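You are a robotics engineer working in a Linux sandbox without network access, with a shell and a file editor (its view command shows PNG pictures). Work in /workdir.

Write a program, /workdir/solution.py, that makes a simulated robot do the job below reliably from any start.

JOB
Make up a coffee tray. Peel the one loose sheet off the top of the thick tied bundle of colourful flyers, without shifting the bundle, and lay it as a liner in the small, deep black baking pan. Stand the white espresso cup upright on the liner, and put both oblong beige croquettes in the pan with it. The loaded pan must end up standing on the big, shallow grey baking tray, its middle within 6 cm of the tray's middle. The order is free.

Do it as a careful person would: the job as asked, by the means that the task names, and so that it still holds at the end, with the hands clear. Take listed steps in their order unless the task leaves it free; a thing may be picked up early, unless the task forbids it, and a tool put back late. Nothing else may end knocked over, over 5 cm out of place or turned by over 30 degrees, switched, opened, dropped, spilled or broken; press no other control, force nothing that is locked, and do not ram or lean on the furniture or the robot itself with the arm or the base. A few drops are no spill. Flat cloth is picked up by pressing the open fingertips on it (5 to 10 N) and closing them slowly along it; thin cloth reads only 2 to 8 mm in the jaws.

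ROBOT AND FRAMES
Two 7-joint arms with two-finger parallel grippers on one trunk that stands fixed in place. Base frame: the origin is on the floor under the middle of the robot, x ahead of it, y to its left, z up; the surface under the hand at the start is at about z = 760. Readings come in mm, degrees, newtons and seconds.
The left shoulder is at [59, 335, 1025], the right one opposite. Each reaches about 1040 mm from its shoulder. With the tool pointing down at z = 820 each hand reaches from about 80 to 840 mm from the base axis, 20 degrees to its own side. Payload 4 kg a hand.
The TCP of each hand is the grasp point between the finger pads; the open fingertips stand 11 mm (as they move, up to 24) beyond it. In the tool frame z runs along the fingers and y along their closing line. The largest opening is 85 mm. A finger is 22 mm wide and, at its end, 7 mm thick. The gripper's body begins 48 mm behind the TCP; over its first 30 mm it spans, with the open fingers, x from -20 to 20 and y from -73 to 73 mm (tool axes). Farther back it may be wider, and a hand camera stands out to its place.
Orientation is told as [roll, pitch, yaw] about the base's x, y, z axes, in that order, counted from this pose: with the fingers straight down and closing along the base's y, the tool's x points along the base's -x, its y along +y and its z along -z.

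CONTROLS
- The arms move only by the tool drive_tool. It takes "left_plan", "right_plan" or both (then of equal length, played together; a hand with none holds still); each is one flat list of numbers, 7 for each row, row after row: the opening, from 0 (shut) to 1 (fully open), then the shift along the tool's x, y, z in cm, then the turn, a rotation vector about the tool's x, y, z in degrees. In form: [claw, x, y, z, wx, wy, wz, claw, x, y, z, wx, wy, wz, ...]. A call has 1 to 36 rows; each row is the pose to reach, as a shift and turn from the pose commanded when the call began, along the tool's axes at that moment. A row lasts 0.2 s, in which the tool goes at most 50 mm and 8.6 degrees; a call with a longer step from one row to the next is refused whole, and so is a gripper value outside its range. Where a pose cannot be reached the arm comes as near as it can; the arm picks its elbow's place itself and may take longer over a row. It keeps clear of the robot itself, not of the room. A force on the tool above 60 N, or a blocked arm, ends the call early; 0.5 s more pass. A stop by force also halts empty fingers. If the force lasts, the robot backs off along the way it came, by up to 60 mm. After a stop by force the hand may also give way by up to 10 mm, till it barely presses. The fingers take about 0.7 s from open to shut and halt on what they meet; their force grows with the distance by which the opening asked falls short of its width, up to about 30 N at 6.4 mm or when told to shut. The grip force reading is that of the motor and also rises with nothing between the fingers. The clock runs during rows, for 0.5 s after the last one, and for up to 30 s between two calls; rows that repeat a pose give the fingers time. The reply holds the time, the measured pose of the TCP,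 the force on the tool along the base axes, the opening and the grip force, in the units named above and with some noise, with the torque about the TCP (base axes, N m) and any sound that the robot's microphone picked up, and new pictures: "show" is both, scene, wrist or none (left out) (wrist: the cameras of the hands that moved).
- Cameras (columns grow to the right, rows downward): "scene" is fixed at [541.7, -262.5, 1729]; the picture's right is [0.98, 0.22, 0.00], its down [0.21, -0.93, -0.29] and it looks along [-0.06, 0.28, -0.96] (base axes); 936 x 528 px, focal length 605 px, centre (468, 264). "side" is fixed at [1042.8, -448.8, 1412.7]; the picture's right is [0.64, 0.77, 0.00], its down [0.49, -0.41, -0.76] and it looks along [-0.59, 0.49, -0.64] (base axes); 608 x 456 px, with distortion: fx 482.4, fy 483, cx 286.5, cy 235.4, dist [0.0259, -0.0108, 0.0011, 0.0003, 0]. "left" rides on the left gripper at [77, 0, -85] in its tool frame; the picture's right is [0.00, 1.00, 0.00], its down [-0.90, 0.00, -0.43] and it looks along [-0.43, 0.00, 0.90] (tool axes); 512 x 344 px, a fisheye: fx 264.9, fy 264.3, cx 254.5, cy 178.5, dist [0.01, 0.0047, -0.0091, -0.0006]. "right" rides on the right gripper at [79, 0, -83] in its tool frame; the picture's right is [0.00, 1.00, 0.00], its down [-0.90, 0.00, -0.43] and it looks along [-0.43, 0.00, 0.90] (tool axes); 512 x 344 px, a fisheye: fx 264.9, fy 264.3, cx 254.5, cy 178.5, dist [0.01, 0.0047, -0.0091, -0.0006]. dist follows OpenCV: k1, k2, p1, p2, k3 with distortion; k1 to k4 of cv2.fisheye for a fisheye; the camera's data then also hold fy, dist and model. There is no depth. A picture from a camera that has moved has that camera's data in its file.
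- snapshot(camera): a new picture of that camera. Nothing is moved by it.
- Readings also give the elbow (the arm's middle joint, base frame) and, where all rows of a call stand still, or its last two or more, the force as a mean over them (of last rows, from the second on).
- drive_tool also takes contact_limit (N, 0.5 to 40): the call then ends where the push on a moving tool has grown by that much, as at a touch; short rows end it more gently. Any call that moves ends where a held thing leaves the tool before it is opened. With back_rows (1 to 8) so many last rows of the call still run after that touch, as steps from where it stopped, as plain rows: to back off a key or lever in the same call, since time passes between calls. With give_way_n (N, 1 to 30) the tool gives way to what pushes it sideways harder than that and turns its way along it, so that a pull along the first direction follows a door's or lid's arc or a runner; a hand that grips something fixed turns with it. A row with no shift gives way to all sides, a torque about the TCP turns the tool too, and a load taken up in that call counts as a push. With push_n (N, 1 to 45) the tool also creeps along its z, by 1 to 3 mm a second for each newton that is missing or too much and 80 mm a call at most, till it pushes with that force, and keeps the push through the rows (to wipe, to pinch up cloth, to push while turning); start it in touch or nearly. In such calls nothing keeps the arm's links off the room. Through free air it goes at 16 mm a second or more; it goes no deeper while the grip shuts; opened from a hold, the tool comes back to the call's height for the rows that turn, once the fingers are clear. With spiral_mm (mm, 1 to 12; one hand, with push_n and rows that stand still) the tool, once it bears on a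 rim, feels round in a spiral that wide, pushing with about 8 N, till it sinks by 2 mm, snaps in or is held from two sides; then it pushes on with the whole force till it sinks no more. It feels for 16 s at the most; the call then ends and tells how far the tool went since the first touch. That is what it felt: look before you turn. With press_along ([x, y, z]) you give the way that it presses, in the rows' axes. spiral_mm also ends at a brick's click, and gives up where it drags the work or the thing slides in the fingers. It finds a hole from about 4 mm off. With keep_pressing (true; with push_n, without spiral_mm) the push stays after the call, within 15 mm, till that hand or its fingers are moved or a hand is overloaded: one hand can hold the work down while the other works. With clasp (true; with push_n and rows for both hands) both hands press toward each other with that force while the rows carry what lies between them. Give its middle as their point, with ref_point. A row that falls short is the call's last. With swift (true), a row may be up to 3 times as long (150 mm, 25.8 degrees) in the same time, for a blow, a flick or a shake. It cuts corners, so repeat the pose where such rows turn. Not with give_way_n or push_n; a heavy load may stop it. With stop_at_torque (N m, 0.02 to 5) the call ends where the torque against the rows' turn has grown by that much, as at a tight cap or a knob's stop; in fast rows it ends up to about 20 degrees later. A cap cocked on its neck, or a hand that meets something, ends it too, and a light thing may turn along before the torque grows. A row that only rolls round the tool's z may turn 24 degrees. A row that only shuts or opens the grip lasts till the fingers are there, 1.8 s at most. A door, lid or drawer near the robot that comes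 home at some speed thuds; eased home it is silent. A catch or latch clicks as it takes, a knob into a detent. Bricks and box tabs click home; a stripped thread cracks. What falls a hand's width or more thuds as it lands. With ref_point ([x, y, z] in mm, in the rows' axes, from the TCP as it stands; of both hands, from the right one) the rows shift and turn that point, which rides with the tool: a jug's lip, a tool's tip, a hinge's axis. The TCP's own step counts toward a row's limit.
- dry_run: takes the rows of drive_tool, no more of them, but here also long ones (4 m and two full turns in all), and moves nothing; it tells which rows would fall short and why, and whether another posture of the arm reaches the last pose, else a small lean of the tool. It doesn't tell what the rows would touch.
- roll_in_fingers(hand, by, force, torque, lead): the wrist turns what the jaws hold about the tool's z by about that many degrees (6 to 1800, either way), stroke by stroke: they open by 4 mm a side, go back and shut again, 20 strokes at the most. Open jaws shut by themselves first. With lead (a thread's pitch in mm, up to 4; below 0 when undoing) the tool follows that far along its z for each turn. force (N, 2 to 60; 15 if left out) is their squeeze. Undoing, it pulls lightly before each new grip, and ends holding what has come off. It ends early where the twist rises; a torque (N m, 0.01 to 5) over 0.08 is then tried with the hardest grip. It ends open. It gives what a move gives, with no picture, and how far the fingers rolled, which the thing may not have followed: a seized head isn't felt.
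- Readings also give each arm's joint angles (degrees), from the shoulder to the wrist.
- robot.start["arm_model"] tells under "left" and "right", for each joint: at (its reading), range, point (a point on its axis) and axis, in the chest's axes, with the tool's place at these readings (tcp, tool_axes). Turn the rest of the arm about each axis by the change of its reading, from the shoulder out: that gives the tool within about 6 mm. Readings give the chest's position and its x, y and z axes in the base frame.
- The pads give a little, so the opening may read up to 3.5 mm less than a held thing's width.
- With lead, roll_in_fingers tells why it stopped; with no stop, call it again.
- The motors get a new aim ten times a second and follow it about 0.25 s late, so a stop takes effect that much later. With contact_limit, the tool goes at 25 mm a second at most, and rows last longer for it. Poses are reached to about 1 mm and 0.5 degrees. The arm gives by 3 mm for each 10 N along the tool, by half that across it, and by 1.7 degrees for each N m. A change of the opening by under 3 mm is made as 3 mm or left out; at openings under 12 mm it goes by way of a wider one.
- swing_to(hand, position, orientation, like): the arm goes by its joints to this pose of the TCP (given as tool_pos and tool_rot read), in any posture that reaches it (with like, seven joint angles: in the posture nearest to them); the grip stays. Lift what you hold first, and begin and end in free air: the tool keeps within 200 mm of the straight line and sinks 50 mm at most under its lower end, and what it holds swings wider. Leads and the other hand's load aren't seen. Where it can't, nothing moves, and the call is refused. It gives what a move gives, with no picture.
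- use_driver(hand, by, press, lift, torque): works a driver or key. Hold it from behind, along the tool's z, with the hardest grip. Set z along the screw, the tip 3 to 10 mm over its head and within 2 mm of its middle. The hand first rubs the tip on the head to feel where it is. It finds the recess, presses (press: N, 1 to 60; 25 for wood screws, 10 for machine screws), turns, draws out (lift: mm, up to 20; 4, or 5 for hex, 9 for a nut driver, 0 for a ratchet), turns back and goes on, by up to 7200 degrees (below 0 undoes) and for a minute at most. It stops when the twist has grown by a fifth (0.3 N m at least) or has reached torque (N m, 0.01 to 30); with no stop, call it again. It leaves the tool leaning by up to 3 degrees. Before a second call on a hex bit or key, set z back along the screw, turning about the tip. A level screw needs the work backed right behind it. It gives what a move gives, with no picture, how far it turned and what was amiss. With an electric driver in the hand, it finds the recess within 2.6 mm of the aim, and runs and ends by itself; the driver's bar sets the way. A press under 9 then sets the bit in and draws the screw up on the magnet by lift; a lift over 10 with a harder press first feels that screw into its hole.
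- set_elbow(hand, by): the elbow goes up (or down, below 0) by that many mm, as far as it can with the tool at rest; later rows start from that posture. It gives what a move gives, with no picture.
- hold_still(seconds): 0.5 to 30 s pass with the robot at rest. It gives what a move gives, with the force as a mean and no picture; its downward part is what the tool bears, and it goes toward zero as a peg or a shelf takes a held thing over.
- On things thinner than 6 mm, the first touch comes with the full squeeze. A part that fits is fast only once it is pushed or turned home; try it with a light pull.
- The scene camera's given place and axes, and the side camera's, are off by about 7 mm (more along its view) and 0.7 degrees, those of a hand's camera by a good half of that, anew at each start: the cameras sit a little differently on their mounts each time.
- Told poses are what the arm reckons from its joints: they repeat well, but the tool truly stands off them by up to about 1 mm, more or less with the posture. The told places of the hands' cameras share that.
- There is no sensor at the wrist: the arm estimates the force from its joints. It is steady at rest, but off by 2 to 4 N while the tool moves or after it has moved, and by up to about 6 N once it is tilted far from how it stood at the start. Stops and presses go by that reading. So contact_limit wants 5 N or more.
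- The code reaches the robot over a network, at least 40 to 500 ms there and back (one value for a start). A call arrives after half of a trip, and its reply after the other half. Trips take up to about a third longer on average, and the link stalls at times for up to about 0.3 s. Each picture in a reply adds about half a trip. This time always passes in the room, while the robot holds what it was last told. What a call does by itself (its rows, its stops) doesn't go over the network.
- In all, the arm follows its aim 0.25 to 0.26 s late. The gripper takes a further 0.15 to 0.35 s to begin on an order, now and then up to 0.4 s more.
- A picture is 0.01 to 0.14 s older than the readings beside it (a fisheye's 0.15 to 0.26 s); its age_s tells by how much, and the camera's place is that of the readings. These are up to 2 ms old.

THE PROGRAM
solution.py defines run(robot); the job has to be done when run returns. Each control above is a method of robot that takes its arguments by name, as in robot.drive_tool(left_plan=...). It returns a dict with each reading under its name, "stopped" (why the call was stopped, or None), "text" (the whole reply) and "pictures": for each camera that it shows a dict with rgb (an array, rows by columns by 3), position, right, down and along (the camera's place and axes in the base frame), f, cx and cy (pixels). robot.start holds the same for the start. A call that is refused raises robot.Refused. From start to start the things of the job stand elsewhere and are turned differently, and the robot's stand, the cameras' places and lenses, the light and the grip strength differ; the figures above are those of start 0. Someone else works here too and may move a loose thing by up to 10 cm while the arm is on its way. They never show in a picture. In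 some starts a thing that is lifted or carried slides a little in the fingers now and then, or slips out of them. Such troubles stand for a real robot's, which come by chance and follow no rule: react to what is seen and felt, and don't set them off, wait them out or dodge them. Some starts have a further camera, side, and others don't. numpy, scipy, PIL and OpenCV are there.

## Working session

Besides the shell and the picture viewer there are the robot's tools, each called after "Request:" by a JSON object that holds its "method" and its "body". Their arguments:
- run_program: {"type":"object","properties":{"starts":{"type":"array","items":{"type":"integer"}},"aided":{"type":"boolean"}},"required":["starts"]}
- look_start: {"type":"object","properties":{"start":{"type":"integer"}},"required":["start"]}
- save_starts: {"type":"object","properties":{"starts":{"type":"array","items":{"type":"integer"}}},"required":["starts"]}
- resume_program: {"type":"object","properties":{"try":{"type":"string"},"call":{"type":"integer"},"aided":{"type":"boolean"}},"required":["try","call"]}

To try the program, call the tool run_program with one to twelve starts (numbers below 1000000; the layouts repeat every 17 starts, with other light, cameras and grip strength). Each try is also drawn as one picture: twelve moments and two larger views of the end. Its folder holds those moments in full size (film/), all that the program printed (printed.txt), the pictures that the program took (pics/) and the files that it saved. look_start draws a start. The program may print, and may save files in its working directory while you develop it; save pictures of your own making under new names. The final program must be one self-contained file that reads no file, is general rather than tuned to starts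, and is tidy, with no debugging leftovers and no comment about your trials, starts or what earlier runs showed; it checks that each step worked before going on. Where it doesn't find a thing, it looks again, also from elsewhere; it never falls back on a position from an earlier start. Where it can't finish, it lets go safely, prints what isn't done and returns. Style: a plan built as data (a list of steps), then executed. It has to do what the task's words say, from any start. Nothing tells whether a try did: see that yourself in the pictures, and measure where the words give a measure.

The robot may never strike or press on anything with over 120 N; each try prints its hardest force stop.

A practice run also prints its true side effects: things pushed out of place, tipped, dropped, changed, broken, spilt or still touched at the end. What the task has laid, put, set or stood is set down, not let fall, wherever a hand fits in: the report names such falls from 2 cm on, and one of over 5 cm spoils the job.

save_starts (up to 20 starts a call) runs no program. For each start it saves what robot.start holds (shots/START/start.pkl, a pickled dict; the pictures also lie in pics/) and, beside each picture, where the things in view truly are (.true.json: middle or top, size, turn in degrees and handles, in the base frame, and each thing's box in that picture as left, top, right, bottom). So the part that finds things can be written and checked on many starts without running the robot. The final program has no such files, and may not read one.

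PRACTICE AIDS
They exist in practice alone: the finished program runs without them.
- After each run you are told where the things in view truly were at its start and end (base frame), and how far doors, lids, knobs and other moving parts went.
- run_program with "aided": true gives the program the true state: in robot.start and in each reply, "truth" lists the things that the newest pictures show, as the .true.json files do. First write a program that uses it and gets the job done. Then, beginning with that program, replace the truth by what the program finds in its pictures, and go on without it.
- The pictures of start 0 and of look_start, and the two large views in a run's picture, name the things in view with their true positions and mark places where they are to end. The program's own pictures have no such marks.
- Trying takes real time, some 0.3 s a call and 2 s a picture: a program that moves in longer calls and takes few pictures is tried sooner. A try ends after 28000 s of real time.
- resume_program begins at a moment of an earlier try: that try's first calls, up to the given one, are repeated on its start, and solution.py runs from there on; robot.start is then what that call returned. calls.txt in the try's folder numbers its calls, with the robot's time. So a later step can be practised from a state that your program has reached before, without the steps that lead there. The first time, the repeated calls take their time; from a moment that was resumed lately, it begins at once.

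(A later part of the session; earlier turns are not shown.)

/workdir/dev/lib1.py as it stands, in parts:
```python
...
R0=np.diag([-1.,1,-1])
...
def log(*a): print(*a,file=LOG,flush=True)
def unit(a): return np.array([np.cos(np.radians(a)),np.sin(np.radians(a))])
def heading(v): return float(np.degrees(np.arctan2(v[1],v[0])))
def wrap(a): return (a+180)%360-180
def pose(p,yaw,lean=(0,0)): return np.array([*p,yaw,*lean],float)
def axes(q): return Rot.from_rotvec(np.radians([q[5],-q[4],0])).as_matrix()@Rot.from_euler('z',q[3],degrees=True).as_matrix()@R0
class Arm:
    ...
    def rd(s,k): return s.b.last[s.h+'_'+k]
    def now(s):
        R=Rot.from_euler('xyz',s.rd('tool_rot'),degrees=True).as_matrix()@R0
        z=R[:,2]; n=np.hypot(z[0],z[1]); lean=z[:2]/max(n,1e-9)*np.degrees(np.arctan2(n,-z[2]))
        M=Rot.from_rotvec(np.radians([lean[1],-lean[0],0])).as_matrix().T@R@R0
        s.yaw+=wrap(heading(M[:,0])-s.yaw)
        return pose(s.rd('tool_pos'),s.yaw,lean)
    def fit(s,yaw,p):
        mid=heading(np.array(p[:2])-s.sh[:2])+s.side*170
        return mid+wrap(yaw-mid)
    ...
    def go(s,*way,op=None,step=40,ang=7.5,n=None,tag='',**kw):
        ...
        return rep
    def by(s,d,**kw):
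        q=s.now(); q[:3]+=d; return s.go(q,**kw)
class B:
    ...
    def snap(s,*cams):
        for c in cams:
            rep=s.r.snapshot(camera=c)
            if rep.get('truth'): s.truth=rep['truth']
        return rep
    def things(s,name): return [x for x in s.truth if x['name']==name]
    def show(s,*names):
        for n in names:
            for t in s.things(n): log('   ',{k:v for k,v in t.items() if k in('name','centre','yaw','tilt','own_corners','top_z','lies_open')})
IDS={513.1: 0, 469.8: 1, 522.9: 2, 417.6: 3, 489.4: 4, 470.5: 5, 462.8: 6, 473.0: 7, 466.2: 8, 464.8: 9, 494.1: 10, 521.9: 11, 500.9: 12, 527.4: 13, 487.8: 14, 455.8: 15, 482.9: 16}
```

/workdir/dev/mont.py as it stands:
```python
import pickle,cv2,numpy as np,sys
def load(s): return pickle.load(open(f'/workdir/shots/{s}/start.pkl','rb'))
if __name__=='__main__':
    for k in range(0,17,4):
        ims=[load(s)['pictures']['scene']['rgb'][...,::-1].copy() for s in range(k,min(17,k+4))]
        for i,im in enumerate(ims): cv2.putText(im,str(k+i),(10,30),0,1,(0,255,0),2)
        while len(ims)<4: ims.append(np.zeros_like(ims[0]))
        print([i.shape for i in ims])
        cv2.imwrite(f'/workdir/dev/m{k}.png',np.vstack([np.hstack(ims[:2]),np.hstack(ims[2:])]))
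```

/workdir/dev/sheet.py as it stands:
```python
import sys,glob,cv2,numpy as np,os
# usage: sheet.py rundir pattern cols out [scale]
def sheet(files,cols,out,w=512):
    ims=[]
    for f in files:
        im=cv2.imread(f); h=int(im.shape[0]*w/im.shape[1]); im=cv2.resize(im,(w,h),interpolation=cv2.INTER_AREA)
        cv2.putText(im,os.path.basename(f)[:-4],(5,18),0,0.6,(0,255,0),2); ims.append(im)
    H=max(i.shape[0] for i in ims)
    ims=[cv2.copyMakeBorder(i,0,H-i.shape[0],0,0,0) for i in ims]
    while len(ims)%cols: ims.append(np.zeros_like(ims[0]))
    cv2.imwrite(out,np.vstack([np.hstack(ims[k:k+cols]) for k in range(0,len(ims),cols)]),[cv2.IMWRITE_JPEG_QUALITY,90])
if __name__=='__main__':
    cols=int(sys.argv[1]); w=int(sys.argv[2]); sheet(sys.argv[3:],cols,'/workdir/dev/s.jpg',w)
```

```bash
cd /workdir/runs; head -24 004_start1/log.txt | cut -c1-260; echo; head -10 004_start8/log.txt | cut -c1-260;  python3 /workdir/dev/sheet.py 3 480 $(for k in 1 8; do ls 004_start$k/pics/*.png | grep -v /000_ | head -7 | tail -6; done)
```

```text
 t 2.5 right [400.1, -400.0, 1049.7, -60.1, -0.1, 0.3] err 0.3 F [-1.7, -1.0, -1.6] T [0.13, -0.19, -0.04] w 85.1 0.1 j [-37, 8, -28, 99, 4, 75, 128] ext 482  
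 t 4.4 left [435.3, 278.6, 899.8, 4.8, -0.1, -0.1] err 0.3 F [0.0, 0.9, -0.9] T [0.02, -0.1, 0.03] w 29.6 0.1 j [-29, 29, -51, 111, 28, 53, 139] ext 423  
down t 6.7 left [435.7, 279.1, 798.1, 5.3, 0.1, 0.0] err 0.5 F [1.4, 0.4, 0.5] T [0.05, 0.08, 0.02] w 29.6 0.1 j [-20, 39, -39, 117, 41, 38, 128] ext 389  
grip t 8.2 left [435.7, 279.1, 798.3, 5.2, 0.2, 0.0] err 0.2 F [0.5, 0.5, 0.3] T [0.06, -0.11, -0.04] w 3.0 32.6 j [-20, 39, -39, 117, 41, 38, 128] ext 389  
 t 9.5 left [435.8, 279.2, 798.3, 5.3, 0.2, 0.0] err 0.1 F [0.9, 0.4, 0.5] T [0.13, 0.03, 0.12] w 3.0 32.7 j [-20, 39, -39, 117, 41, 38, 128] ext 389  
lift t 11.3 left [435.8, 279.2, 843.1, 5.4, 0.2, 0.5] err 0.2 F [0.1, -0.8, -3.2] T [0.64, 0.05, 0.05] w 3.0 32.6 j [-24, 35, -45, 115, 35, 45, 132] ext 401  
weigh t 12.8 left [435.7, 279.0, 842.8, 5.3, 0.2, 0.5] err 0.4 F [0.1, -0.8, -3.2] T [0.65, 0.06, 0.05] w 3.0 33.0 j [-23, 35, -45, 115, 35, 45, 132] ext 401  
    {'name': 'baking pan', 'centre': [445.0, 181.0, 822.0], 'yaw': -175.0, 'tilt': 1}
 t 17.8 left [600.5, 49.1, 844.3, 89.6, -0.0, -0.8] err 1.4 F [-0.1, 0.5, -2.8] T [0.1, 0.29, -0.02] w 3.0 32.5 j [18, 52, -20, 65, 16, 65, 53] ext 626  
set t 21.2 left [601.1, 49.4, 802.5, 90.0, 0.2, 0.2] err 12.5 F [1.1, 0.7, -1.6] T [0.18, 0.13, -0.09] w 3.0 32.5 j [19, 55, -18, 67, 18, 60, 52] ext 617 stopped in row 14 (left hand): the force on the tool changed by as much as was asked; the  
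 t 22.8 left [601.2, 49.3, 802.4, 90.1, 0.2, 0.2] err 0.2 F [1.1, 1.0, 0.2] T [0.07, 0.09, -0.03] w 24.8 0.1 j [19, 56, -18, 66, 18, 60, 52] ext 618  
 t 24.3 left [601.3, 48.2, 902.9, 90.1, -0.1, 0.3] err 1.2 F [0.5, 0.8, -0.4] T [0.01, -0.03, 0.12] w 24.8 0.1 j [19, 49, -20, 59, 16, 74, 53] ext 640  
    {'name': 'baking pan', 'centre': [700.0, 48.0, 784.0], 'yaw': -90.0, 'tilt': 0}
 t 26.1 left [640.2, 48.7, 899.3, 90.1, 0.2, 0.0] err 1.0 F [0.9, 0.0, 0.8] T [0.18, 0.12, 0.03] w 0.0 29.9 j [19, 55, -19, 49, 16, 78, 56] ext 674  
 t 27.4 left [640.4, 47.2, 799.7, 90.1, -0.2, 0.2] err 0.9 F [0.2, 0.4, 0.9] T [0.03, 0.06, 0.07] w 0.0 29.5 j [19, 61, -18, 55, 17, 67, 55] ext 653  
floor t 29.2 left [639.4, 48.1, 791.6, 90.1, -0.2, 0.2] err 21.9 F [-0.4, 0.8, 1.6] T [0.13, -0.16, 0.0] w 0.0 30.1 j [19, 61, -18, 56, 17, 66, 55] ext 652 stopped in row 5 (left hand): the force on the tool changed by as much as was asked; the c 
 t 30.8 left [639.5, 48.1, 942.1, 90.2, -0.1, 0.1] err 0.5 F [-0.2, 1.4, -0.2] T [0.03, -0.11, 0.0] w 0.0 29.2 j [20, 54, -19, 43, 15, 85, 57] ext 687  
 t 34.2 left [442.1, -148.1, 929.5, 185.9, -0.2, -0.0] err 0.7 F [1.1, 0.4, 0.9] T [0.17, 0.11, 0.05] w 36.3 0.0 j [52, 47, 1, 57, -1, 77, -56] ext 653  
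 t 35.9 left [442.9, -148.7, 848.5, 185.9, -0.2, -0.0] err 0.7 F [0.6, 1.4, -0.2] T [0.16, -0.01, -0.03] w 36.3 0.1 j [52, 51, 1, 64, -1, 66, -56] ext 631  
touch t 37.6 left [442.5, -147.9, 839.7, 185.9, -0.1, -0.0] err 11.2 F [0.5, -0.5, 1.8] T [0.29, 0.06, 0.12] w 36.3 0.5 j [52, 52, 1, 64, -1, 64, -56] ext 628 stopped in row 5 (left hand): the force on the tool changed by as much as was asked; the c 
 t 38.8 left [442.6, -148.1, 839.6, 185.9, -0.1, -0.0] err 0.2 F [-0.3, 0.5, 5.4] T [0.35, 0.06, 0.12] w 36.3 0.5 j [52, 52, 1, 64, -1, 64, -56] ext 629  
pinch t 41.1 left [443.3, -148.5, 840.5, 186.0, 0.5, -0.2] err 1.2 F [0.6, 0.2, 6.4] T [0.42, 0.02, -0.06] w 0.0 29.9 j [52, 51, 2, 65, -1, 64, -57] ext 629  
peel t 42.2 left [443.2, -163.8, 866.7, 185.9, -0.1, -0.0] err 161.6 F [0.4, 0.7, -1.1] T [0.12, -0.04, -0.02] w 0.0 30.0 j [53, 52, 1, 59, -1, 70, -57] ext 754 stopped in row 3 (left hand): the held thing left the tool; the commanded pose is now the  
    {'name': 'coupon flyer', 'centre': [433.0, -230.0, 819.0], 'top_z': 833.0, 'own_corners': [[366.0, -321.0, 816.0], [475.0, -336.0, 816.0], [499.0, -139.0, 832.0], [393.0, -127.0, 822.0]], 'lies_open': 1.0}

 t 2.4 right [399.4, -399.9, 1050.6, -59.9, 0.2, 0.0] err 0.9 F [0.6, 1.8, -0.3] T [-0.23, 0.04, 0.17] w 85.2 0.1 j [-47, 9, -41, 99, 6, 75, 125] ext 482  
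 t 8.4 left [429.4, 290.8, 899.9, 181.0, -0.2, -0.2] err 0.3 F [1.4, -1.4, 1.8] T [0.22, 0.18, 0.01] w 30.4 0.1 j [-12, 21, -22, 112, 10, 48, -18] ext 416  
down t 11.2 left [430.4, 291.4, 798.3, 180.9, -0.0, 0.3] err 1.0 F [0.6, -0.8, 2.8] T [0.19, 0.11, 0.08] w 30.4 0.0 j [-6, 33, -16, 119, 18, 30, -24] ext 382  
grip t 13.0 left [430.4, 291.4, 797.9, 181.0, 0.1, 0.2] err 0.4 F [0.1, -1.3, 7.6] T [0.24, 0.42, 0.1] w 2.9 30.7 j [-5, 33, -16, 119, 18, 30, -24] ext 383  
 t 14.5 left [430.3, 291.4, 797.9, 180.9, 0.2, 0.2] err 0.1 F [0.7, -0.3, 0.8] T [0.13, 0.22, 0.11] w 2.9 31.1 j [-5, 33, -16, 119, 18, 30, -24] ext 382  
lift t 16.5 left [429.9, 292.0, 843.5, 181.0, 0.2, 0.6] err 0.9 F [-1.3, 0.1, -3.9] T [0.59, -0.14, -0.06] w 2.9 30.5 j [-7, 27, -18, 117, 15, 38, -22] ext 394  
weigh t 18.3 left [430.0, 292.3, 843.7, 181.0, 0.2, 0.1] err 0.4 F [-0.3, -0.3, -3.0] T [0.54, -0.05, 0.06] w 2.9 30.5 j [-8, 27, -19, 117, 14, 38, -21] ext 394  
    {'name': 'baking pan', 'centre': [430.0, 208.0, 825.0], 'yaw': 91.0, 'tilt': 1}
 t 23.2 left [699.4, 131.0, 841.3, 180.0, 0.1, 0.2] err 2.0 F [-1.6, 1.4, -2.1] T [0.11, -0.03, -0.11] w 2.9 30.9 j [12, 62, -17, 44, 15, 76, -24] ext 683  
set t 26.8 left [699.2, 132.2, 802.3, 179.9, 0.2, -0.5] err 12.3 F [-1.7, -1.2, -1.7] T [0.36, -0.18, 0.08] w 2.9 30.9 j [11, 64, -16, 48, 15, 70, -24] ext 675 stopped in row 13 (left hand): the force on the tool changed by as much as was asked; the  
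```

View /workdir/dev/s.jpg

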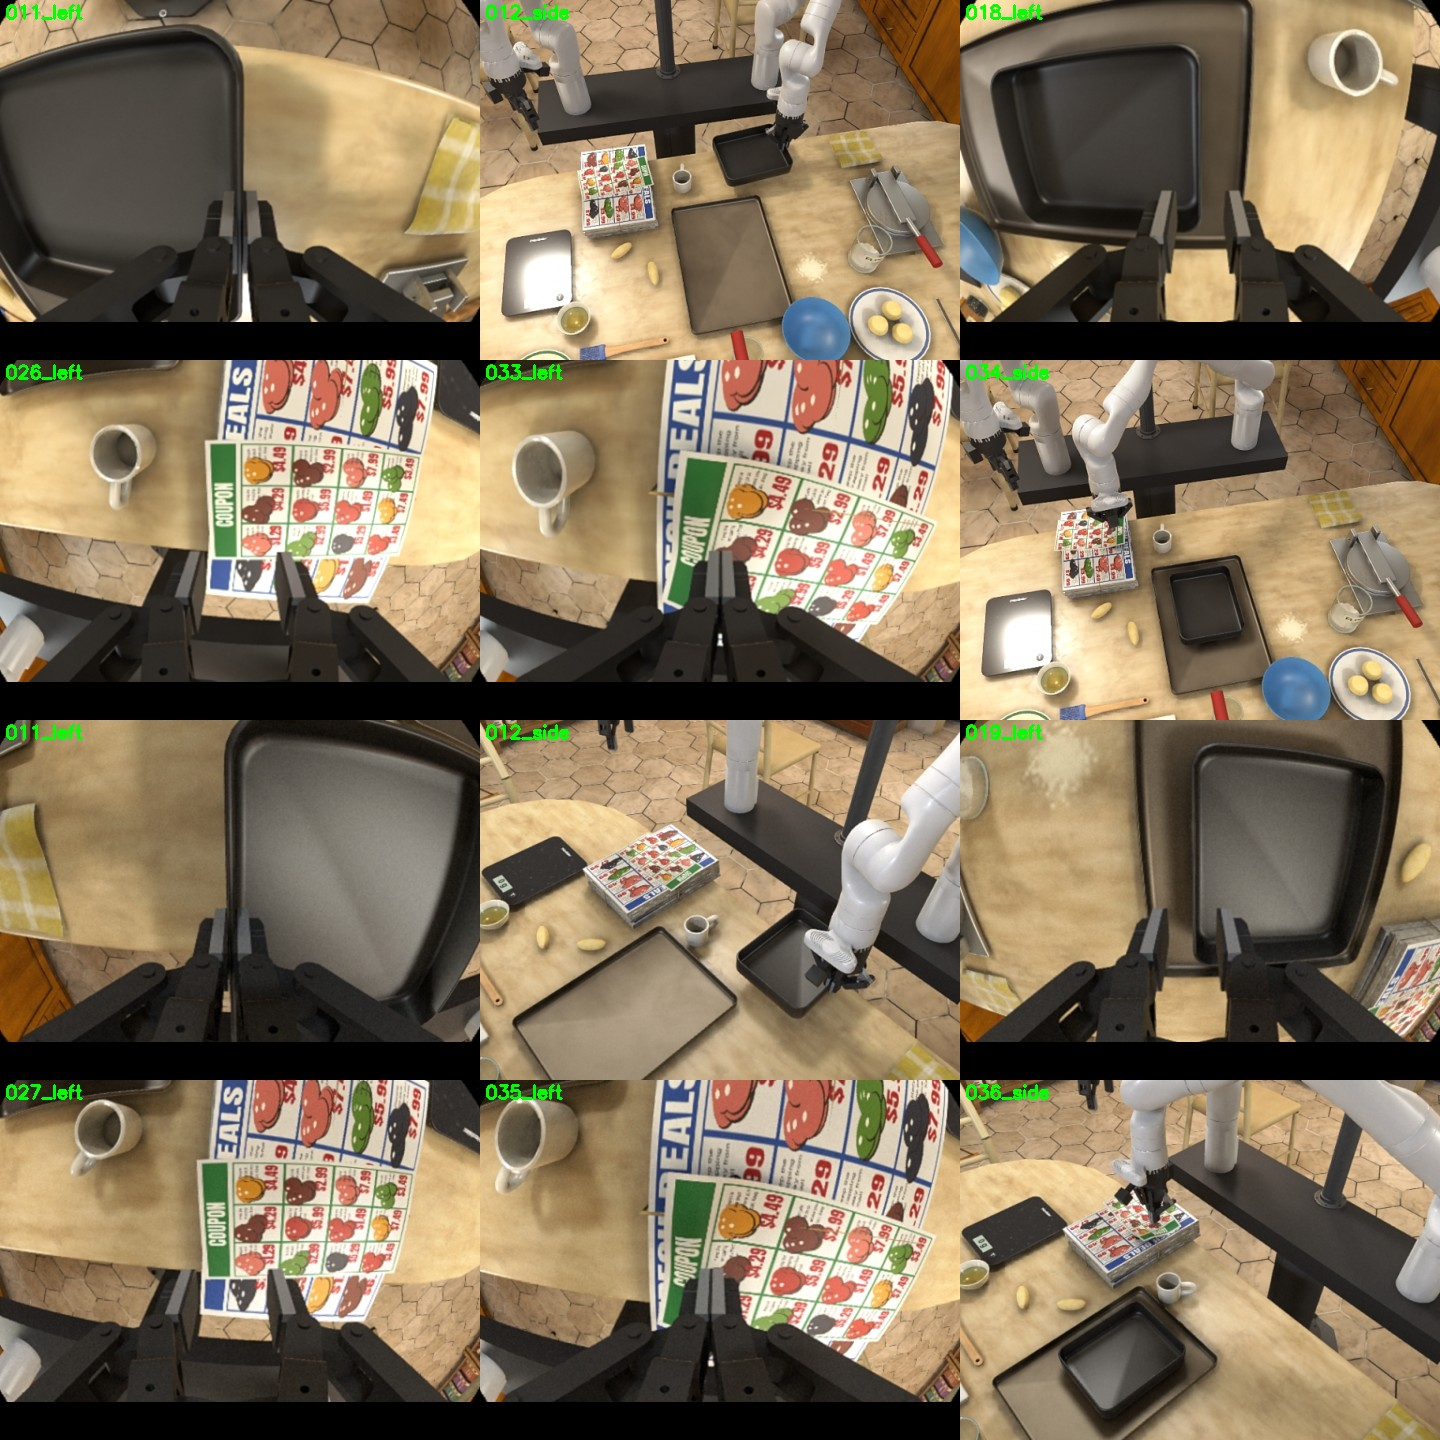

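```bash
cd /workdir; cat dev/lib1.py > solution.py; cat >> solution.py <<'E'
def run(robot):
    b=B(robot); k=IDS[robot.start['left_tool_pos'][0]]; L,R=b.L,b.R
    R.go(pose([400,-500,1050],-60))
    T={1:[(40,34),(35,34),(45,34),(50,34),(40,26),(30,34)],
       8:[(40,42),(35,42),(45,42),(50,42),(55,42),(30,42)],
       13:[(40,52),(35,52),(45,52),(50,52),(55,52),(60,52)]}[k]
    for d,op in T:
        f=b.things('coupon flyer')[0]; C=np.array(f['own_corners'])[:,:2]
        end=(C[2]+C[3])/2; e=end-(C[0]+C[1])/2; e/=np.linalg.norm(e)
        p=end-e*d; yaw=L.fit(heading(e)+90,p)
        L.go(pose([*p,900],yaw),op=op); L.go(pose([*p,846],yaw))
        L.by([0,0,-20],step=3,contact_limit=5,tag='touch'); L.go(n=2,push_n=7); L.go(op=0,n=5,push_n=7,tag='pinch'); w=L.rd('grip_width')
        rep=L.go(pose([*(p-e*10),905],yaw),step=10,tag='peel'); b.snap('left'); f=b.things('coupon flyer')[0]
        log('RES',d,op,w,L.rd('grip_width'),L.rd('gripper_force'),bool(rep['stopped']),f['top_z'],f['own_corners'])
        L.go(pose([*(p-e*4),850],yaw),step=15); L.go(op=50,n=1); L.by([0,0,40],op=0)
        L.go(pose([*p,850],yaw)); L.by([0,0,-15],step=3,contact_limit=5,tag='flat'); L.by([0,0,70],op=50)
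        b.snap('left'); f=b.things('coupon flyer')[0]; log('RES   after',f['top_z'],f['own_corners'])
E
```

```text
(no output)
```

Request:
{"method": "run_program", "body": {"starts": [1,8,13], "aided": true}}

```text
start 1: the program ran to its end; ended at 132 s after 85 calls; force stops 0; side effects: none; picture: runs/005_start1/film.png
truly, at the start (base frame, mm): coupon flyer middle [450.0, -220.0, 816.0], its own corners [[406.0, -325.0, 816.0], [515.0, -314.0, 816.0], [494.0, -115.0, 816.0], [385.0, -126.0, 816.0]], 100% lying open; baking pan middle [444.0, 181.0, 780.0], turned -175.0 degrees; espresso cup middle [460.0, -29.0, 785.0], turned 171.0 degrees; croquette middle [662.0, -226.0, 771.0], turned 119.0 degrees; croquette middle [743.0, -150.0, 773.0], turned 5.0 degrees; baking tray middle [737.0, 49.0, 770.0], turned 0.0 degrees; tied bundle of flyers middle [470.0, -220.0, 788.0], turned 0.0 degrees; table rag middle [433.0, 523.0, 764.0], its own corners [[370.0, 586.0, 761.0], [369.0, 579.0, 762.0], [373.0, 579.0, 764.0], [381.0, 584.0, 765.0]], 29% lying open; tortilla press lever middle [696.0, 540.0, 806.0], turned to -0.0 degrees (shut 0.0, open 105.0); flour canister middle [800.0, 400.0, 815.0], turned 90.0 degrees; tortilla press middle [678.0, 540.0, 795.0], turned 90.0 degrees
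truly, at the end (base frame, mm): coupon flyer middle [414.0, -211.0, 824.0], its own corners [[326.0, -274.0, 816.0], [426.0, -320.0, 816.0], [467.0, -161.0, 874.0], [401.0, -116.0, 839.0]], 91% lying open; baking pan middle [444.0, 181.0, 780.0], turned -175.0 degrees; espresso cup middle [460.0, -29.0, 785.0], turned 171.0 degrees; croquette middle [662.0, -226.0, 771.0], turned 119.0 degrees; croquette middle [743.0, -150.0, 773.0], turned 5.0 degrees; baking tray middle [737.0, 49.0, 770.0], turned 0.0 degrees; tied bundle of flyers middle [470.0, -220.0, 788.0], turned 0.0 degrees; kitchen scale middle [680.0, -440.0, 769.0], turned 90.0 degrees; kitchen scale tare button middle [766.0, -385.0, 779.0], slid to -0.0 (shut 0.0, open 2.0)
truly, parts that move: tortilla press lever turns from 0 (shut) to 105 (open) degrees: -0 at the start, -0 to -0 on the way, -0 at the end; kitchen scale tare button slides from 0 (shut) to 2 (open) mm: -0 at the start, -0 to -0 on the way, -0 at the end

start 8: the program ran to its end; ended at 174 s after 85 calls; force stops 0; side effects: none; picture: runs/005_start8/film.png
truly, at the start (base frame, mm): coupon flyer middle [450.0, -220.0, 816.0], its own corners [[406.0, -325.0, 816.0], [515.0, -314.0, 816.0], [494.0, -115.0, 816.0], [385.0, -126.0, 816.0]], 100% lying open; baking pan middle [431.0, 208.0, 780.0], turned 91.0 degrees; espresso cup middle [494.0, -3.0, 785.0], turned 175.0 degrees; croquette middle [772.0, -228.0, 771.0], turned 66.0 degrees; croquette middle [703.0, -139.0, 773.0], turned -43.0 degrees; baking tray middle [737.0, 49.0, 770.0], turned 0.0 degrees; tied bundle of flyers middle [470.0, -220.0, 788.0], turned 0.0 degrees; table rag middle [433.0, 523.0, 764.0], its own corners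 [[370.0, 586.0, 761.0], [369.0, 579.0, 762.0], [373.0, 579.0, 764.0], [381.0, 584.0, 765.0]], 29% lying open; kitchen scale middle [680.0, -440.0, 769.0], turned 90.0 degrees; kitchen scale tare button middle [766.0, -385.0, 779.0], slid to -0.0 (shut 0.0, open 2.0); tortilla press lever middle [696.0, 540.0, 806.0], turned to -0.0 degrees (shut 0.0, open 105.0); tortilla press middle [678.0, 540.0, 795.0], turned 90.0 degrees; flour canister middle [800.0, 400.0, 815.0], turned 90.0 degrees; oil dish middle [830.0, -350.0, 778.0], turned -90.0 degrees
truly, at the end (base frame, mm): coupon flyer middle [460.0, -318.0, 814.0], its own corners [[407.0, -392.0, 760.0], [516.0, -392.0, 762.0], [483.0, -260.0, 873.0], [432.0, -256.0, 872.0]], 71% lying open; baking pan middle [431.0, 208.0, 780.0], turned 91.0 degrees; espresso cup middle [494.0, -3.0, 785.0], turned 175.0 degrees; croquette middle [772.0, -228.0, 771.0], turned 66.0 degrees; croquette middle [703.0, -139.0, 773.0], turned -43.0 degrees; baking tray middle [737.0, 49.0, 770.0], turned 0.0 degrees; tied bundle of flyers middle [470.0, -220.0, 788.0], turned 0.0 degrees; kitchen scale middle [680.0, -440.0, 769.0], turned 90.0 degrees; kitchen scale tare button middle [766.0, -385.0, 779.0], slid to -0.0 (shut 0.0, open 2.0); oil dish middle [830.0, -350.0, 778.0], turned -90.0 degrees
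truly, parts that move: kitchen scale tare button slides from 0 (shut) to 2 (open) mm: -0 at the start, -0 to -0 on the way, -0 at the end; tortilla press lever turns from 0 (shut) to 105 (open) degrees: -0 at the start, -0 to -0 on the way, -0 at the end

start 13: the program crashed; ended at 14 s after 8 calls; force stops 0; side effects: none; picture: runs/005_start13/film.png
truly, at the start (base frame, mm): coupon flyer middle [400.0, -220.0, 816.0], its own corners [[356.0, -325.0, 816.0], [465.0, -314.0, 816.0], [444.0, -115.0, 816.0], [335.0, -126.0, 816.0]], 100% lying open; baking pan middle [410.0, 240.0, 780.0], turned 0.0 degrees; espresso cup middle [426.0, 4.0, 785.0], turned 103.0 degrees; croquette middle [627.0, -140.0, 771.0], turned -101.0 degrees; croquette middle [721.0, -241.0, 773.0], turned -94.0 degrees; baking tray middle [687.0, 49.0, 770.0], turned 0.0 degrees; tied bundle of flyers middle [420.0, -220.0, 788.0], turned 0.0 degrees; flour canister middle [750.0, 400.0, 815.0], turned 90.0 degrees; tortilla press lever middle [646.0, 540.0, 806.0], turned to -0.0 degrees (shut 0.0, open 105.0); tortilla press middle [628.0, 540.0, 795.0], turned 90.0 degrees; table rag middle [383.0, 523.0, 764.0], its own corners [[320.0, 586.0, 761.0], [319.0, 579.0, 762.0], [323.0, 580.0, 764.0], [331.0, 584.0, 765.0]], 29% lying open; kitchen scale tare button middle [716.0, -385.0, 779.0], slid to -0.0 (shut 0.0, open 2.0); kitchen scale middle [630.0, -440.0, 769.0], turned 90.0 degrees; oil dish middle [780.0, -350.0, 778.0], turned -90.0 degrees; pastry brush middle [865.0, -240.0, 766.0], turned -90.0 degrees; masa ball middle [902.0, 406.0, 788.0], turned -90.0 degrees
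truly, at the end (base frame, mm): coupon flyer middle [400.0, -220.0, 816.0], its own corners [[356.0, -325.0, 816.0], [465.0, -314.0, 816.0], [444.0, -115.0, 816.0], [335.0, -126.0, 816.0]], 100% lying open; baking pan middle [410.0, 240.0, 780.0], turned 0.0 degrees; espresso cup middle [426.0, 4.0, 785.0], turned 103.0 degrees; croquette middle [627.0, -140.0, 771.0], turned -101.0 degrees; croquette middle [721.0, -241.0, 773.0], turned -94.0 degrees; baking tray middle [687.0, 49.0, 770.0], turned 0.0 degrees; flour canister middle [750.0, 400.0, 815.0], turned 90.0 degrees; kitchen scale middle [630.0, -440.0, 769.0], turned 90.0 degrees; table rag middle [383.0, 523.0, 764.0], its own corners [[320.0, 586.0, 761.0], [319.0, 579.0, 762.0], [323.0, 580.0, 764.0], [331.0, 584.0, 765.0]], 29% lying open; tied bundle of flyers middle [420.0, -220.0, 788.0], turned 0.0 degrees; tortilla press lever middle [646.0, 540.0, 806.0], turned to -0.0 degrees (shut 0.0, open 105.0); tortilla press middle [628.0, 540.0, 795.0], turned 90.0 degrees; kitchen scale tare button middle [716.0, -385.0, 779.0], slid to -0.0 (shut 0.0, open 2.0)
truly, parts that move: tortilla press lever turns from 0 (shut) to 105 (open) degrees: -0 at the start, -0 to -0 on the way, -0 at the end; kitchen scale tare button slides from 0 (shut) to 2 (open) mm: -0 at the start, -0 to -0 on the way, -0 at the end
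Traceback (most recent call last):
  File "solution.py", line 69, in run
    rep=L.go(pose([*(p-e*10),905],yaw),step=10,tag='peel'); b.snap('left'); f=b.things('coupon flyer')[0]
  File "solution.py", line 36, in go
    rep=s.b.r.drive_tool(**{s.h+'_plan':[float(x) for x in plan]},**{'show':'none',**kw})
Refused: row 1 steps farther than a row can; nothing moved
```

```bash
cd /workdir/runs; grep -h RES 005_*/log.txt | sed 's/\.0//g'
```

```text
RES 40 34 0 0 29.9 True 841 [[350, -298, 816], [456, -326, 816], [503, -133, 828], [396, -114, 820]]
RES   after 841 [[349, -297, 816], [455, -325, 816], [502, -132, 828], [396, -114, 820]]
RES 35 34 1.5 1.5 36.6 False 902 [[355, -292, 827], [462, -312, 816], [497, -160, 876], [404, -127, 886]]
RES   after 877 [[323, -272, 816], [422, -319, 816], [470, -158, 877], [393, -118, 820]]
RES 45 34 0 0 29.4 True 876 [[329, -295, 816], [433, -332, 815], [458, -170, 876], [394, -125, 829]]
RES   after 876 [[331, -289, 816], [434, -327, 816], [461, -165, 876], [398, -119, 829]]
RES 50 34 0 0 30 False 875 [[331, -299, 816], [435, -335, 815], [460, -174, 875], [394, -129, 832]]
RES   after 875 [[331, -298, 816], [435, -334, 815], [461, -172, 875], [394, -128, 832]]
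RES 40 26 0 0 30.2 False 875 [[328, -295, 816], [431, -334, 816], [462, -174, 875], [397, -127, 833]]
RES   after 875 [[329, -294, 816], [432, -333, 816], [462, -172, 875], [397, -126, 833]]
RES 30 34 0.7 0.7 31.6 False 919 [[313, -296, 840], [411, -342, 823], [464, -198, 919], [392, -147, 889]]
RES   after 874 [[326, -274, 816], [426, -320, 816], [467, -161, 874], [401, -116, 839]]
RES 40 42 0 0 12.8 False 823 [[401, -344, 816], [510, -336, 816], [496, -136, 817], [386, -145, 823]]
RES   after 823 [[401, -344, 816], [511, -336, 816], [496, -136, 817], [386, -145, 823]]
RES 35 42 1.6 1.6 31.1 False 920 [[406, -330, 839], [492, -324, 906], [458, -151, 901], [391, -170, 864]]
RES   after 853 [[414, -353, 812], [523, -337, 814], [485, -160, 846], [394, -170, 837]]
RES 45 42 1.6 1.6 27.9 False 927 [[416, -371, 867], [507, -354, 926], [461, -186, 906], [399, -211, 868]]
RES   after 861 [[417, -389, 791], [526, -377, 796], [503, -216, 861], [400, -205, 849]]
RES 50 42 0 0 9.7 False 851 [[421, -409, 793], [530, -394, 791], [511, -225, 841], [405, -226, 851]]
RES   after 851 [[421, -408, 793], [530, -393, 791], [510, -225, 841], [404, -226, 851]]
RES 55 42 0 0 12.3 False 853 [[423, -405, 768], [532, -390, 775], [506, -233, 853], [400, -232, 848]]
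RES   after 853 [[423, -404, 767], [532, -390, 774], [506, -233, 853], [400, -232, 848]]
RES 30 42 2 2 5.3 False 895 [[418, -376, 788], [526, -366, 798], [473, -248, 895], [428, -237, 892]]
RES   after 873 [[407, -392, 760], [516, -392, 762], [483, -260, 873], [432, -256, 872]]
```

View /workdir/dev/s.jpg

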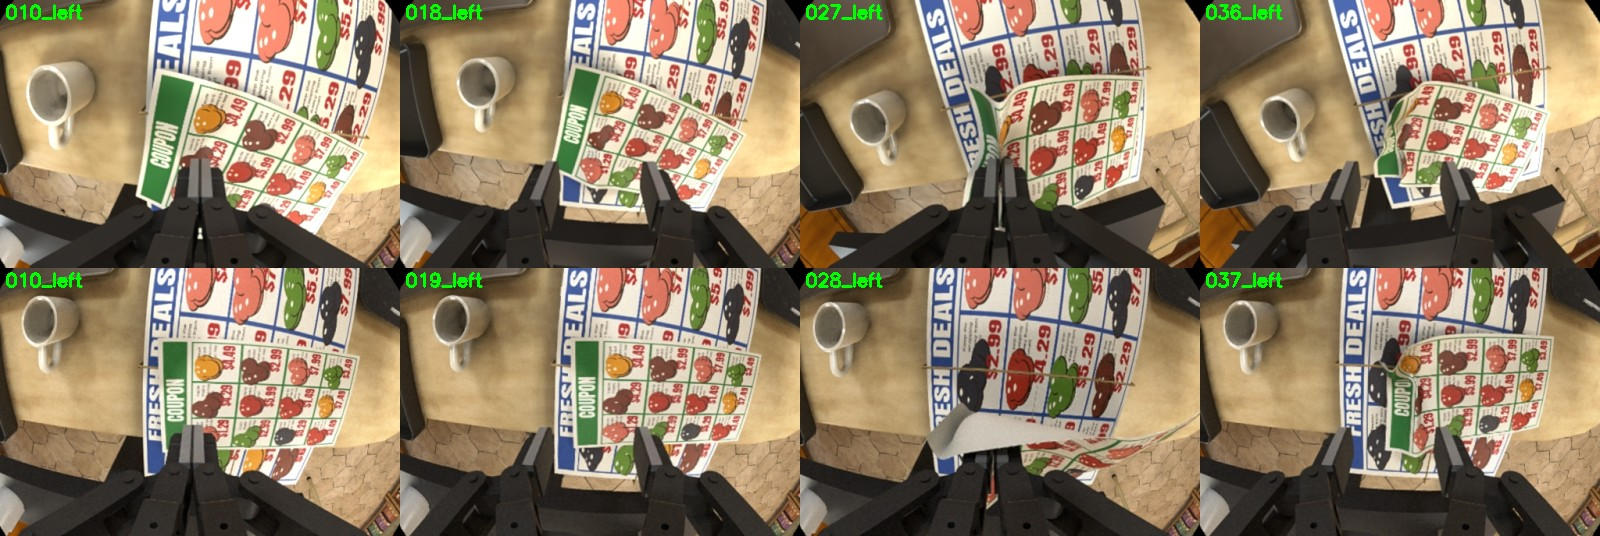

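```bash
cd /workdir/dev; python3 -c "
from mont import load
for s in range(17):
    d=load(s); print(s,d['left_joint angles'],d['right_joint angles'], d['left_tool_rot'],d['right_tool_rot'])
"; head -2 ../runs/005_start13/log.txt | tail -1 | cut -c180-600
```

```text
0 [-10.0, 31.8, -48.5, 78.5, 23.6, 80.1, 141.8] [-8.0, 18.4, -43.9, 87.6, 12.9, 79.2, 143.1] [0.0, 0.0, 0.0] [0.0, 0.0, 0.0]
1 [-31.1, 23.5, -58.0, 84.7, 20.0, 82.9, 152.8] [-13.7, 16.7, -47.6, 88.6, 12.4, 80.2, 145.2] [0.1, 0.0, 0.0] [0.0, -0.1, 0.0]
2 [-40.7, 42.1, -71.8, 85.7, 40.1, 81.2, 147.3] [-2.6, 32.3, -41.8, 74.5, 21.2, 81.0, 142.1] [-0.1, 0.0, -0.1] [0.0, 0.0, 0.1]
3 [-2.8, 12.3, -29.8, 89.7, 6.2, 79.7, 152.5] [-8.9, 17.7, -44.6, 86.1, 12.5, 81.3, 143.7] [0.0, 0.0, 0.0] [0.0, 0.0, -0.1]
4 [-12.3, 25.1, -35.9, 91.0, 15.4, 69.0, 153.4] [-21.2, 32.8, -62.1, 80.7, 28.9, 83.4, 139.8] [0.0, 0.0, 0.0] [0.0, -0.1, 0.0]
5 [-30.0, 23.1, -56.4, 84.4, 19.2, 82.8, 153.3] [6.4, 22.5, -34.6, 81.4, 12.7, 80.0, 138.9] [0.0, 0.0, 0.0] [0.0, 0.0, 0.1]
6 [-39.7, 29.8, -72.3, 90.2, 28.6, 81.0, 145.1] [-6.1, 33.4, -43.6, 81.4, 23.2, 74.4, 141.0] [0.0, -0.1, 0.0] [0.0, 0.0, 0.0]
7 [-11.7, 19.2, -27.2, 92.5, 9.2, 70.6, 162.6] [7.4, 20.3, -31.0, 79.6, 10.4, 83.0, 141.8] [0.0, 0.0, 0.1] [0.0, 0.0, -0.1]
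8 [-38.5, 33.1, -73.2, 93.0, 32.3, 78.4, 140.9] [-15.5, 32.4, -52.5, 84.4, 26.0, 76.0, 140.9] [0.1, 0.0, 0.1] [0.0, 0.0, -0.2]
9 [-37.8, 29.3, -68.9, 91.3, 27.7, 78.8, 145.7] [-1.9, 33.7, -40.6, 78.0, 21.7, 76.1, 141.0] [0.0, 0.0, 0.0] [0.1, 0.0, 0.1]
10 [-38.6, 38.8, -80.8, 82.9, 38.2, 89.7, 140.0] [11.0, 20.2, -26.8, 78.3, 9.0, 83.5, 142.6] [-0.1, -0.1, 0.2] [0.0, 0.0, 0.0]
11 [26.9, 26.7, 45.2, 86.9, -19.3, 74.3, -159.6] [-1.3, 19.9, -38.9, 86.1, 12.6, 78.4, 141.6] [0.0, -0.1, 0.0] [0.1, -0.1, 0.0]
12 [-8.0, 25.0, -35.4, 81.7, 14.5, 77.8, 152.1] [-25.3, 32.8, -64.3, 84.8, 29.7, 80.8, 139.9] [0.0, 0.0, 0.0] [0.0, -0.1, 0.0]
13 [36.5, 31.2, 60.8, 84.0, -27.3, 80.7, -154.8] [-0.1, 31.5, -37.1, 74.5, 18.6, 80.1, 143.9] [0.0, -0.1, -0.1] [0.0, 0.1, 0.0]
14 [-8.8, 20.4, -30.0, 81.7, 10.1, 80.6, 158.8] [-25.5, 30.4, -58.8, 88.8, 26.5, 75.8, 143.6] [0.0, 0.0, -0.1] [0.0, -0.1, -0.1]
15 [30.5, 18.6, 55.7, 94.5, -15.8, 75.3, -152.1] [36.5, 16.7, -8.1, 85.0, 2.4, 78.4, 135.2] [-0.1, 0.0, 0.0] [0.0, 0.0, -0.1]
16 [-4.9, 18.7, -21.7, 85.4, 7.0, 77.2, 162.7] [-32.5, 21.1, -72.7, 88.4, 20.2, 85.3, 139.1] [0.0, 0.0, 0.0] [0.1, -0.1, -0.1]
h, approached as far as the arm can: row 6 (row 6: joint 6, 7 at its end (1 is at the shoulder); short by 6.0 mm and 2.0 degrees)']
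```

```bash
cd /workdir; python3 - <<'E'
s=open('dev/lib1.py').read()
s=s.replace("    def by(s,d,**kw):","""    def ik(s,q):
        R=axes(q); w=q[:3]-309*R[:,2]-s.sh; d=min(np.linalg.norm(w),734.); az=heading(w)
        j4=np.degrees(np.arccos(np.clip((d*d-421**2-314**2)/(2*421*314),-1,1)))
        j2=np.degrees(np.arctan2(np.hypot(w[0],w[1]),w[2])-np.arccos(np.clip((d*d+421**2-314**2)/(2*421*d),-1,1)))
        F=Rot.from_euler('ZY',[az,j2+j4],degrees=True).as_matrix()
        j5,j6,j7=Rot.from_matrix(F.T@R@np.diag([-1.,-1,1])).as_euler('ZYZ',degrees=True)
        return np.array([-s.side*az,j2,0,j4,s.side*j5,j6,s.side*j7])
    def swing(s,q):
        rot=Rot.from_matrix(axes(q)@R0).as_euler('xyz',degrees=True)
        rep=s.b.r.swing_to(hand=s.h,position=q[:3].tolist(),orientation=rot.tolist(),like=s.ik(q).tolist())
        s.b.last=rep; s.yaw=q[3]
        log('swing t',rep['time'],s.h,np.round(s.now(),1).tolist(),'like',np.round(s.ik(q)).tolist(),'j',rep[s.h+'_joint angles'],rep['stopped'])
    def by(s,d,**kw):""")
s+='''
def tip(p,yaw,lean=(0,0),L=24):
    q=pose(p,yaw,lean); q[:3]-=L*axes(q)[:,2]; return q
def movepan(b):
    L=b.L; pan=b.things('baking pan')[0]; tray=b.things('baking tray')[0]
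    pc=np.array(pan['centre'][:2]); tc=np.array(tray['centre'][:2])
    la=pan['yaw']+90; tl=tray['yaw'] if abs(wrap(2*tray['yaw']))<90 else tray['yaw']+90
    tl=wrap(2*tl)/2; la=tl+wrap(2*(la-tl))/2
    goal=tc-unit(tl)*(38 if abs(wrap(2*tray['yaw']))<90 else 10)
    off=-98*unit(la); g=pc+off; yaw=L.fit(la+270,g)
    L.swing(pose([*g,980],yaw)); L.go(pose([*g,900],yaw),op=30)
    L.go(pose([*g,798],yaw),step=20,tag='down'); L.go(op=0,n=2,tag='grip')
    L.by([0,0,70],step=15,tag='lift')
    d=tl-la; g2=goal-98*unit(tl)
    L.go(pose([*g2,868],yaw+d),pose([*g2,812],yaw+d),step=25,ang=5)
    L.go(pose([*g2,790],yaw+d),step=4,contact_limit=6,tag='set')
    L.go(op=25,n=1); L.by([0,0,150]); L.swing(pose([450,400,1000],150))
    return goal,tl
'''
open('dev/lib1.py','w').write(s)
E
cat dev/lib1.py > solution.py; cat >> solution.py <<'E'
def run(robot):
    b=B(robot); k=IDS[robot.start['left_tool_pos'][0]]; L,R=b.L,b.R
    f=b.things('coupon flyer')[0]; bu=b.things('tied bundle of flyers')[0]
    R.swing(pose([400,-400,1050],-150))
    pc,tl=movepan(b)
    c=np.array(f['centre'][:2]); e=unit(-84); yaw=-174
    p=c+e*52
    R.go(pose([*p,920],yaw),op=0); R.go(pose([*p,847],yaw))
    R.by([0,0,-20],step=3,contact_limit=5,tag='touch'); R.go(n=2,push_n=5)
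    R.by([*(e*34),0],step=4,push_n=5,tag='slide'); R.by([0,0,80]); b.snap('right','side'); b.show('coupon flyer','tied bundle of flyers')
    f=b.things('coupon flyer')[0]; C=np.array(f['own_corners']); end=(C[0]+C[1])[:2]/2
    lean=-e*62; g=end-e*20
    R.go(tip([*(g+e*50),880],yaw,lean),op=36); R.go(tip([*(g+e*40),810],yaw,lean),step=15)
    R.go(tip([*g,810],yaw,lean),step=8); b.snap('right','side')
    R.go(tip([*g,816],yaw,lean),op=0,n=6,tag='close'); R.go(n=2);b.snap('right','side'); b.show('coupon flyer')
    R.go(tip([*(g-e*10),870],yaw,-e*50),tip([*(g-e*60),990],yaw,-e*45),step=15,ang=4,tag='peel'); b.snap('right','side'); b.show('coupon flyer')
    u=unit(tl); yaw2=yaw+tl-96; zf=767
    def at(du,h,lean): return tip([*(pc+u*du),zf+h],yaw2,u*lean)
    R.go(at(50,215,45),step=25); b.snap('right','side'); b.show('coupon flyer')
    R.go(at(50,170,45),step=10); b.snap('side'); b.show('coupon flyer')
    R.go(at(-10,105,42),step=10); b.snap('side'); b.show('coupon flyer')
    R.go(at(-72,35,35),step=10); b.snap('side','right'); b.show('coupon flyer')
    R.go(op=16,n=1); b.snap('side'); b.show('coupon flyer')
    R.go(at(-112,95,35),step=10); R.by([0,0,60]); b.snap('side','right'); b.show('coupon flyer','baking pan')
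E
```

```text
(no output)
```

Request:
{"method": "run_program", "body": {"starts": [13], "aided": true}}

```text
start 13: the program ran to its end; ended at 78 s after 47 calls; force stops 0; side effects: none; picture: runs/006_start13/film.png
truly, at the start (base frame, mm): coupon flyer middle [400.0, -220.0, 816.0], its own corners [[356.0, -325.0, 816.0], [465.0, -314.0, 816.0], [444.0, -115.0, 816.0], [335.0, -126.0, 816.0]], 100% lying open; baking pan middle [410.0, 240.0, 780.0], turned 0.0 degrees; espresso cup middle [426.0, 4.0, 785.0], turned 103.0 degrees; croquette middle [627.0, -140.0, 771.0], turned -101.0 degrees; croquette middle [721.0, -241.0, 773.0], turned -94.0 degrees; baking tray middle [687.0, 49.0, 770.0], turned 0.0 degrees; tied bundle of flyers middle [420.0, -220.0, 788.0], turned 0.0 degrees; flour canister middle [750.0, 400.0, 815.0], turned 90.0 degrees; tortilla press lever middle [646.0, 540.0, 806.0], turned to -0.0 degrees (shut 0.0, open 105.0); tortilla press middle [628.0, 540.0, 795.0], turned 90.0 degrees; table rag middle [383.0, 523.0, 764.0], its own corners [[320.0, 586.0, 761.0], [319.0, 579.0, 762.0], [323.0, 580.0, 764.0], [331.0, 584.0, 765.0]], 29% lying open; kitchen scale tare button middle [716.0, -385.0, 779.0], slid to -0.0 (shut 0.0, open 2.0); kitchen scale middle [630.0, -440.0, 769.0], turned 90.0 degrees; oil dish middle [780.0, -350.0, 778.0], turned -90.0 degrees; pastry brush middle [865.0, -240.0, 766.0], turned -90.0 degrees; masa ball middle [902.0, 406.0, 788.0], turned -90.0 degrees
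truly, at the end (base frame, mm): coupon flyer middle [644.0, 47.0, 773.0], its own corners [[549.0, 102.0, 795.0], [550.0, -8.0, 796.0], [743.0, -7.0, 768.0], [743.0, 103.0, 768.0]], 100% lying open; baking pan middle [646.0, 49.0, 784.0], turned 90.0 degrees; espresso cup middle [426.0, 4.0, 785.0], turned 103.0 degrees; croquette middle [627.0, -140.0, 771.0], turned -101.0 degrees; croquette middle [721.0, -241.0, 773.0], turned -94.0 degrees; baking tray middle [687.0, 49.0, 770.0], turned 0.0 degrees; table rag middle [383.0, 523.0, 764.0], its own corners [[320.0, 586.0, 761.0], [319.0, 579.0, 762.0], [323.0, 580.0, 764.0], [331.0, 584.0, 765.0]], 29% lying open; tortilla press lever middle [646.0, 540.0, 806.0], turned to -0.0 degrees (shut 0.0, open 105.0); tortilla press middle [628.0, 540.0, 795.0], turned 90.0 degrees; tied bundle of flyers middle [420.0, -220.0, 788.0], turned 0.0 degrees; flour canister middle [750.0, 400.0, 815.0], turned 90.0 degrees
truly, parts that move: tortilla press lever turns from 0 (shut) to 105 (open) degrees: -0 at the start, -0 to -0 on the way, -0 at the end; kitchen scale tare button slides from 0 (shut) to 2 (open) mm: -0 at the start, -0 to -0 on the way, -0 at the end
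```

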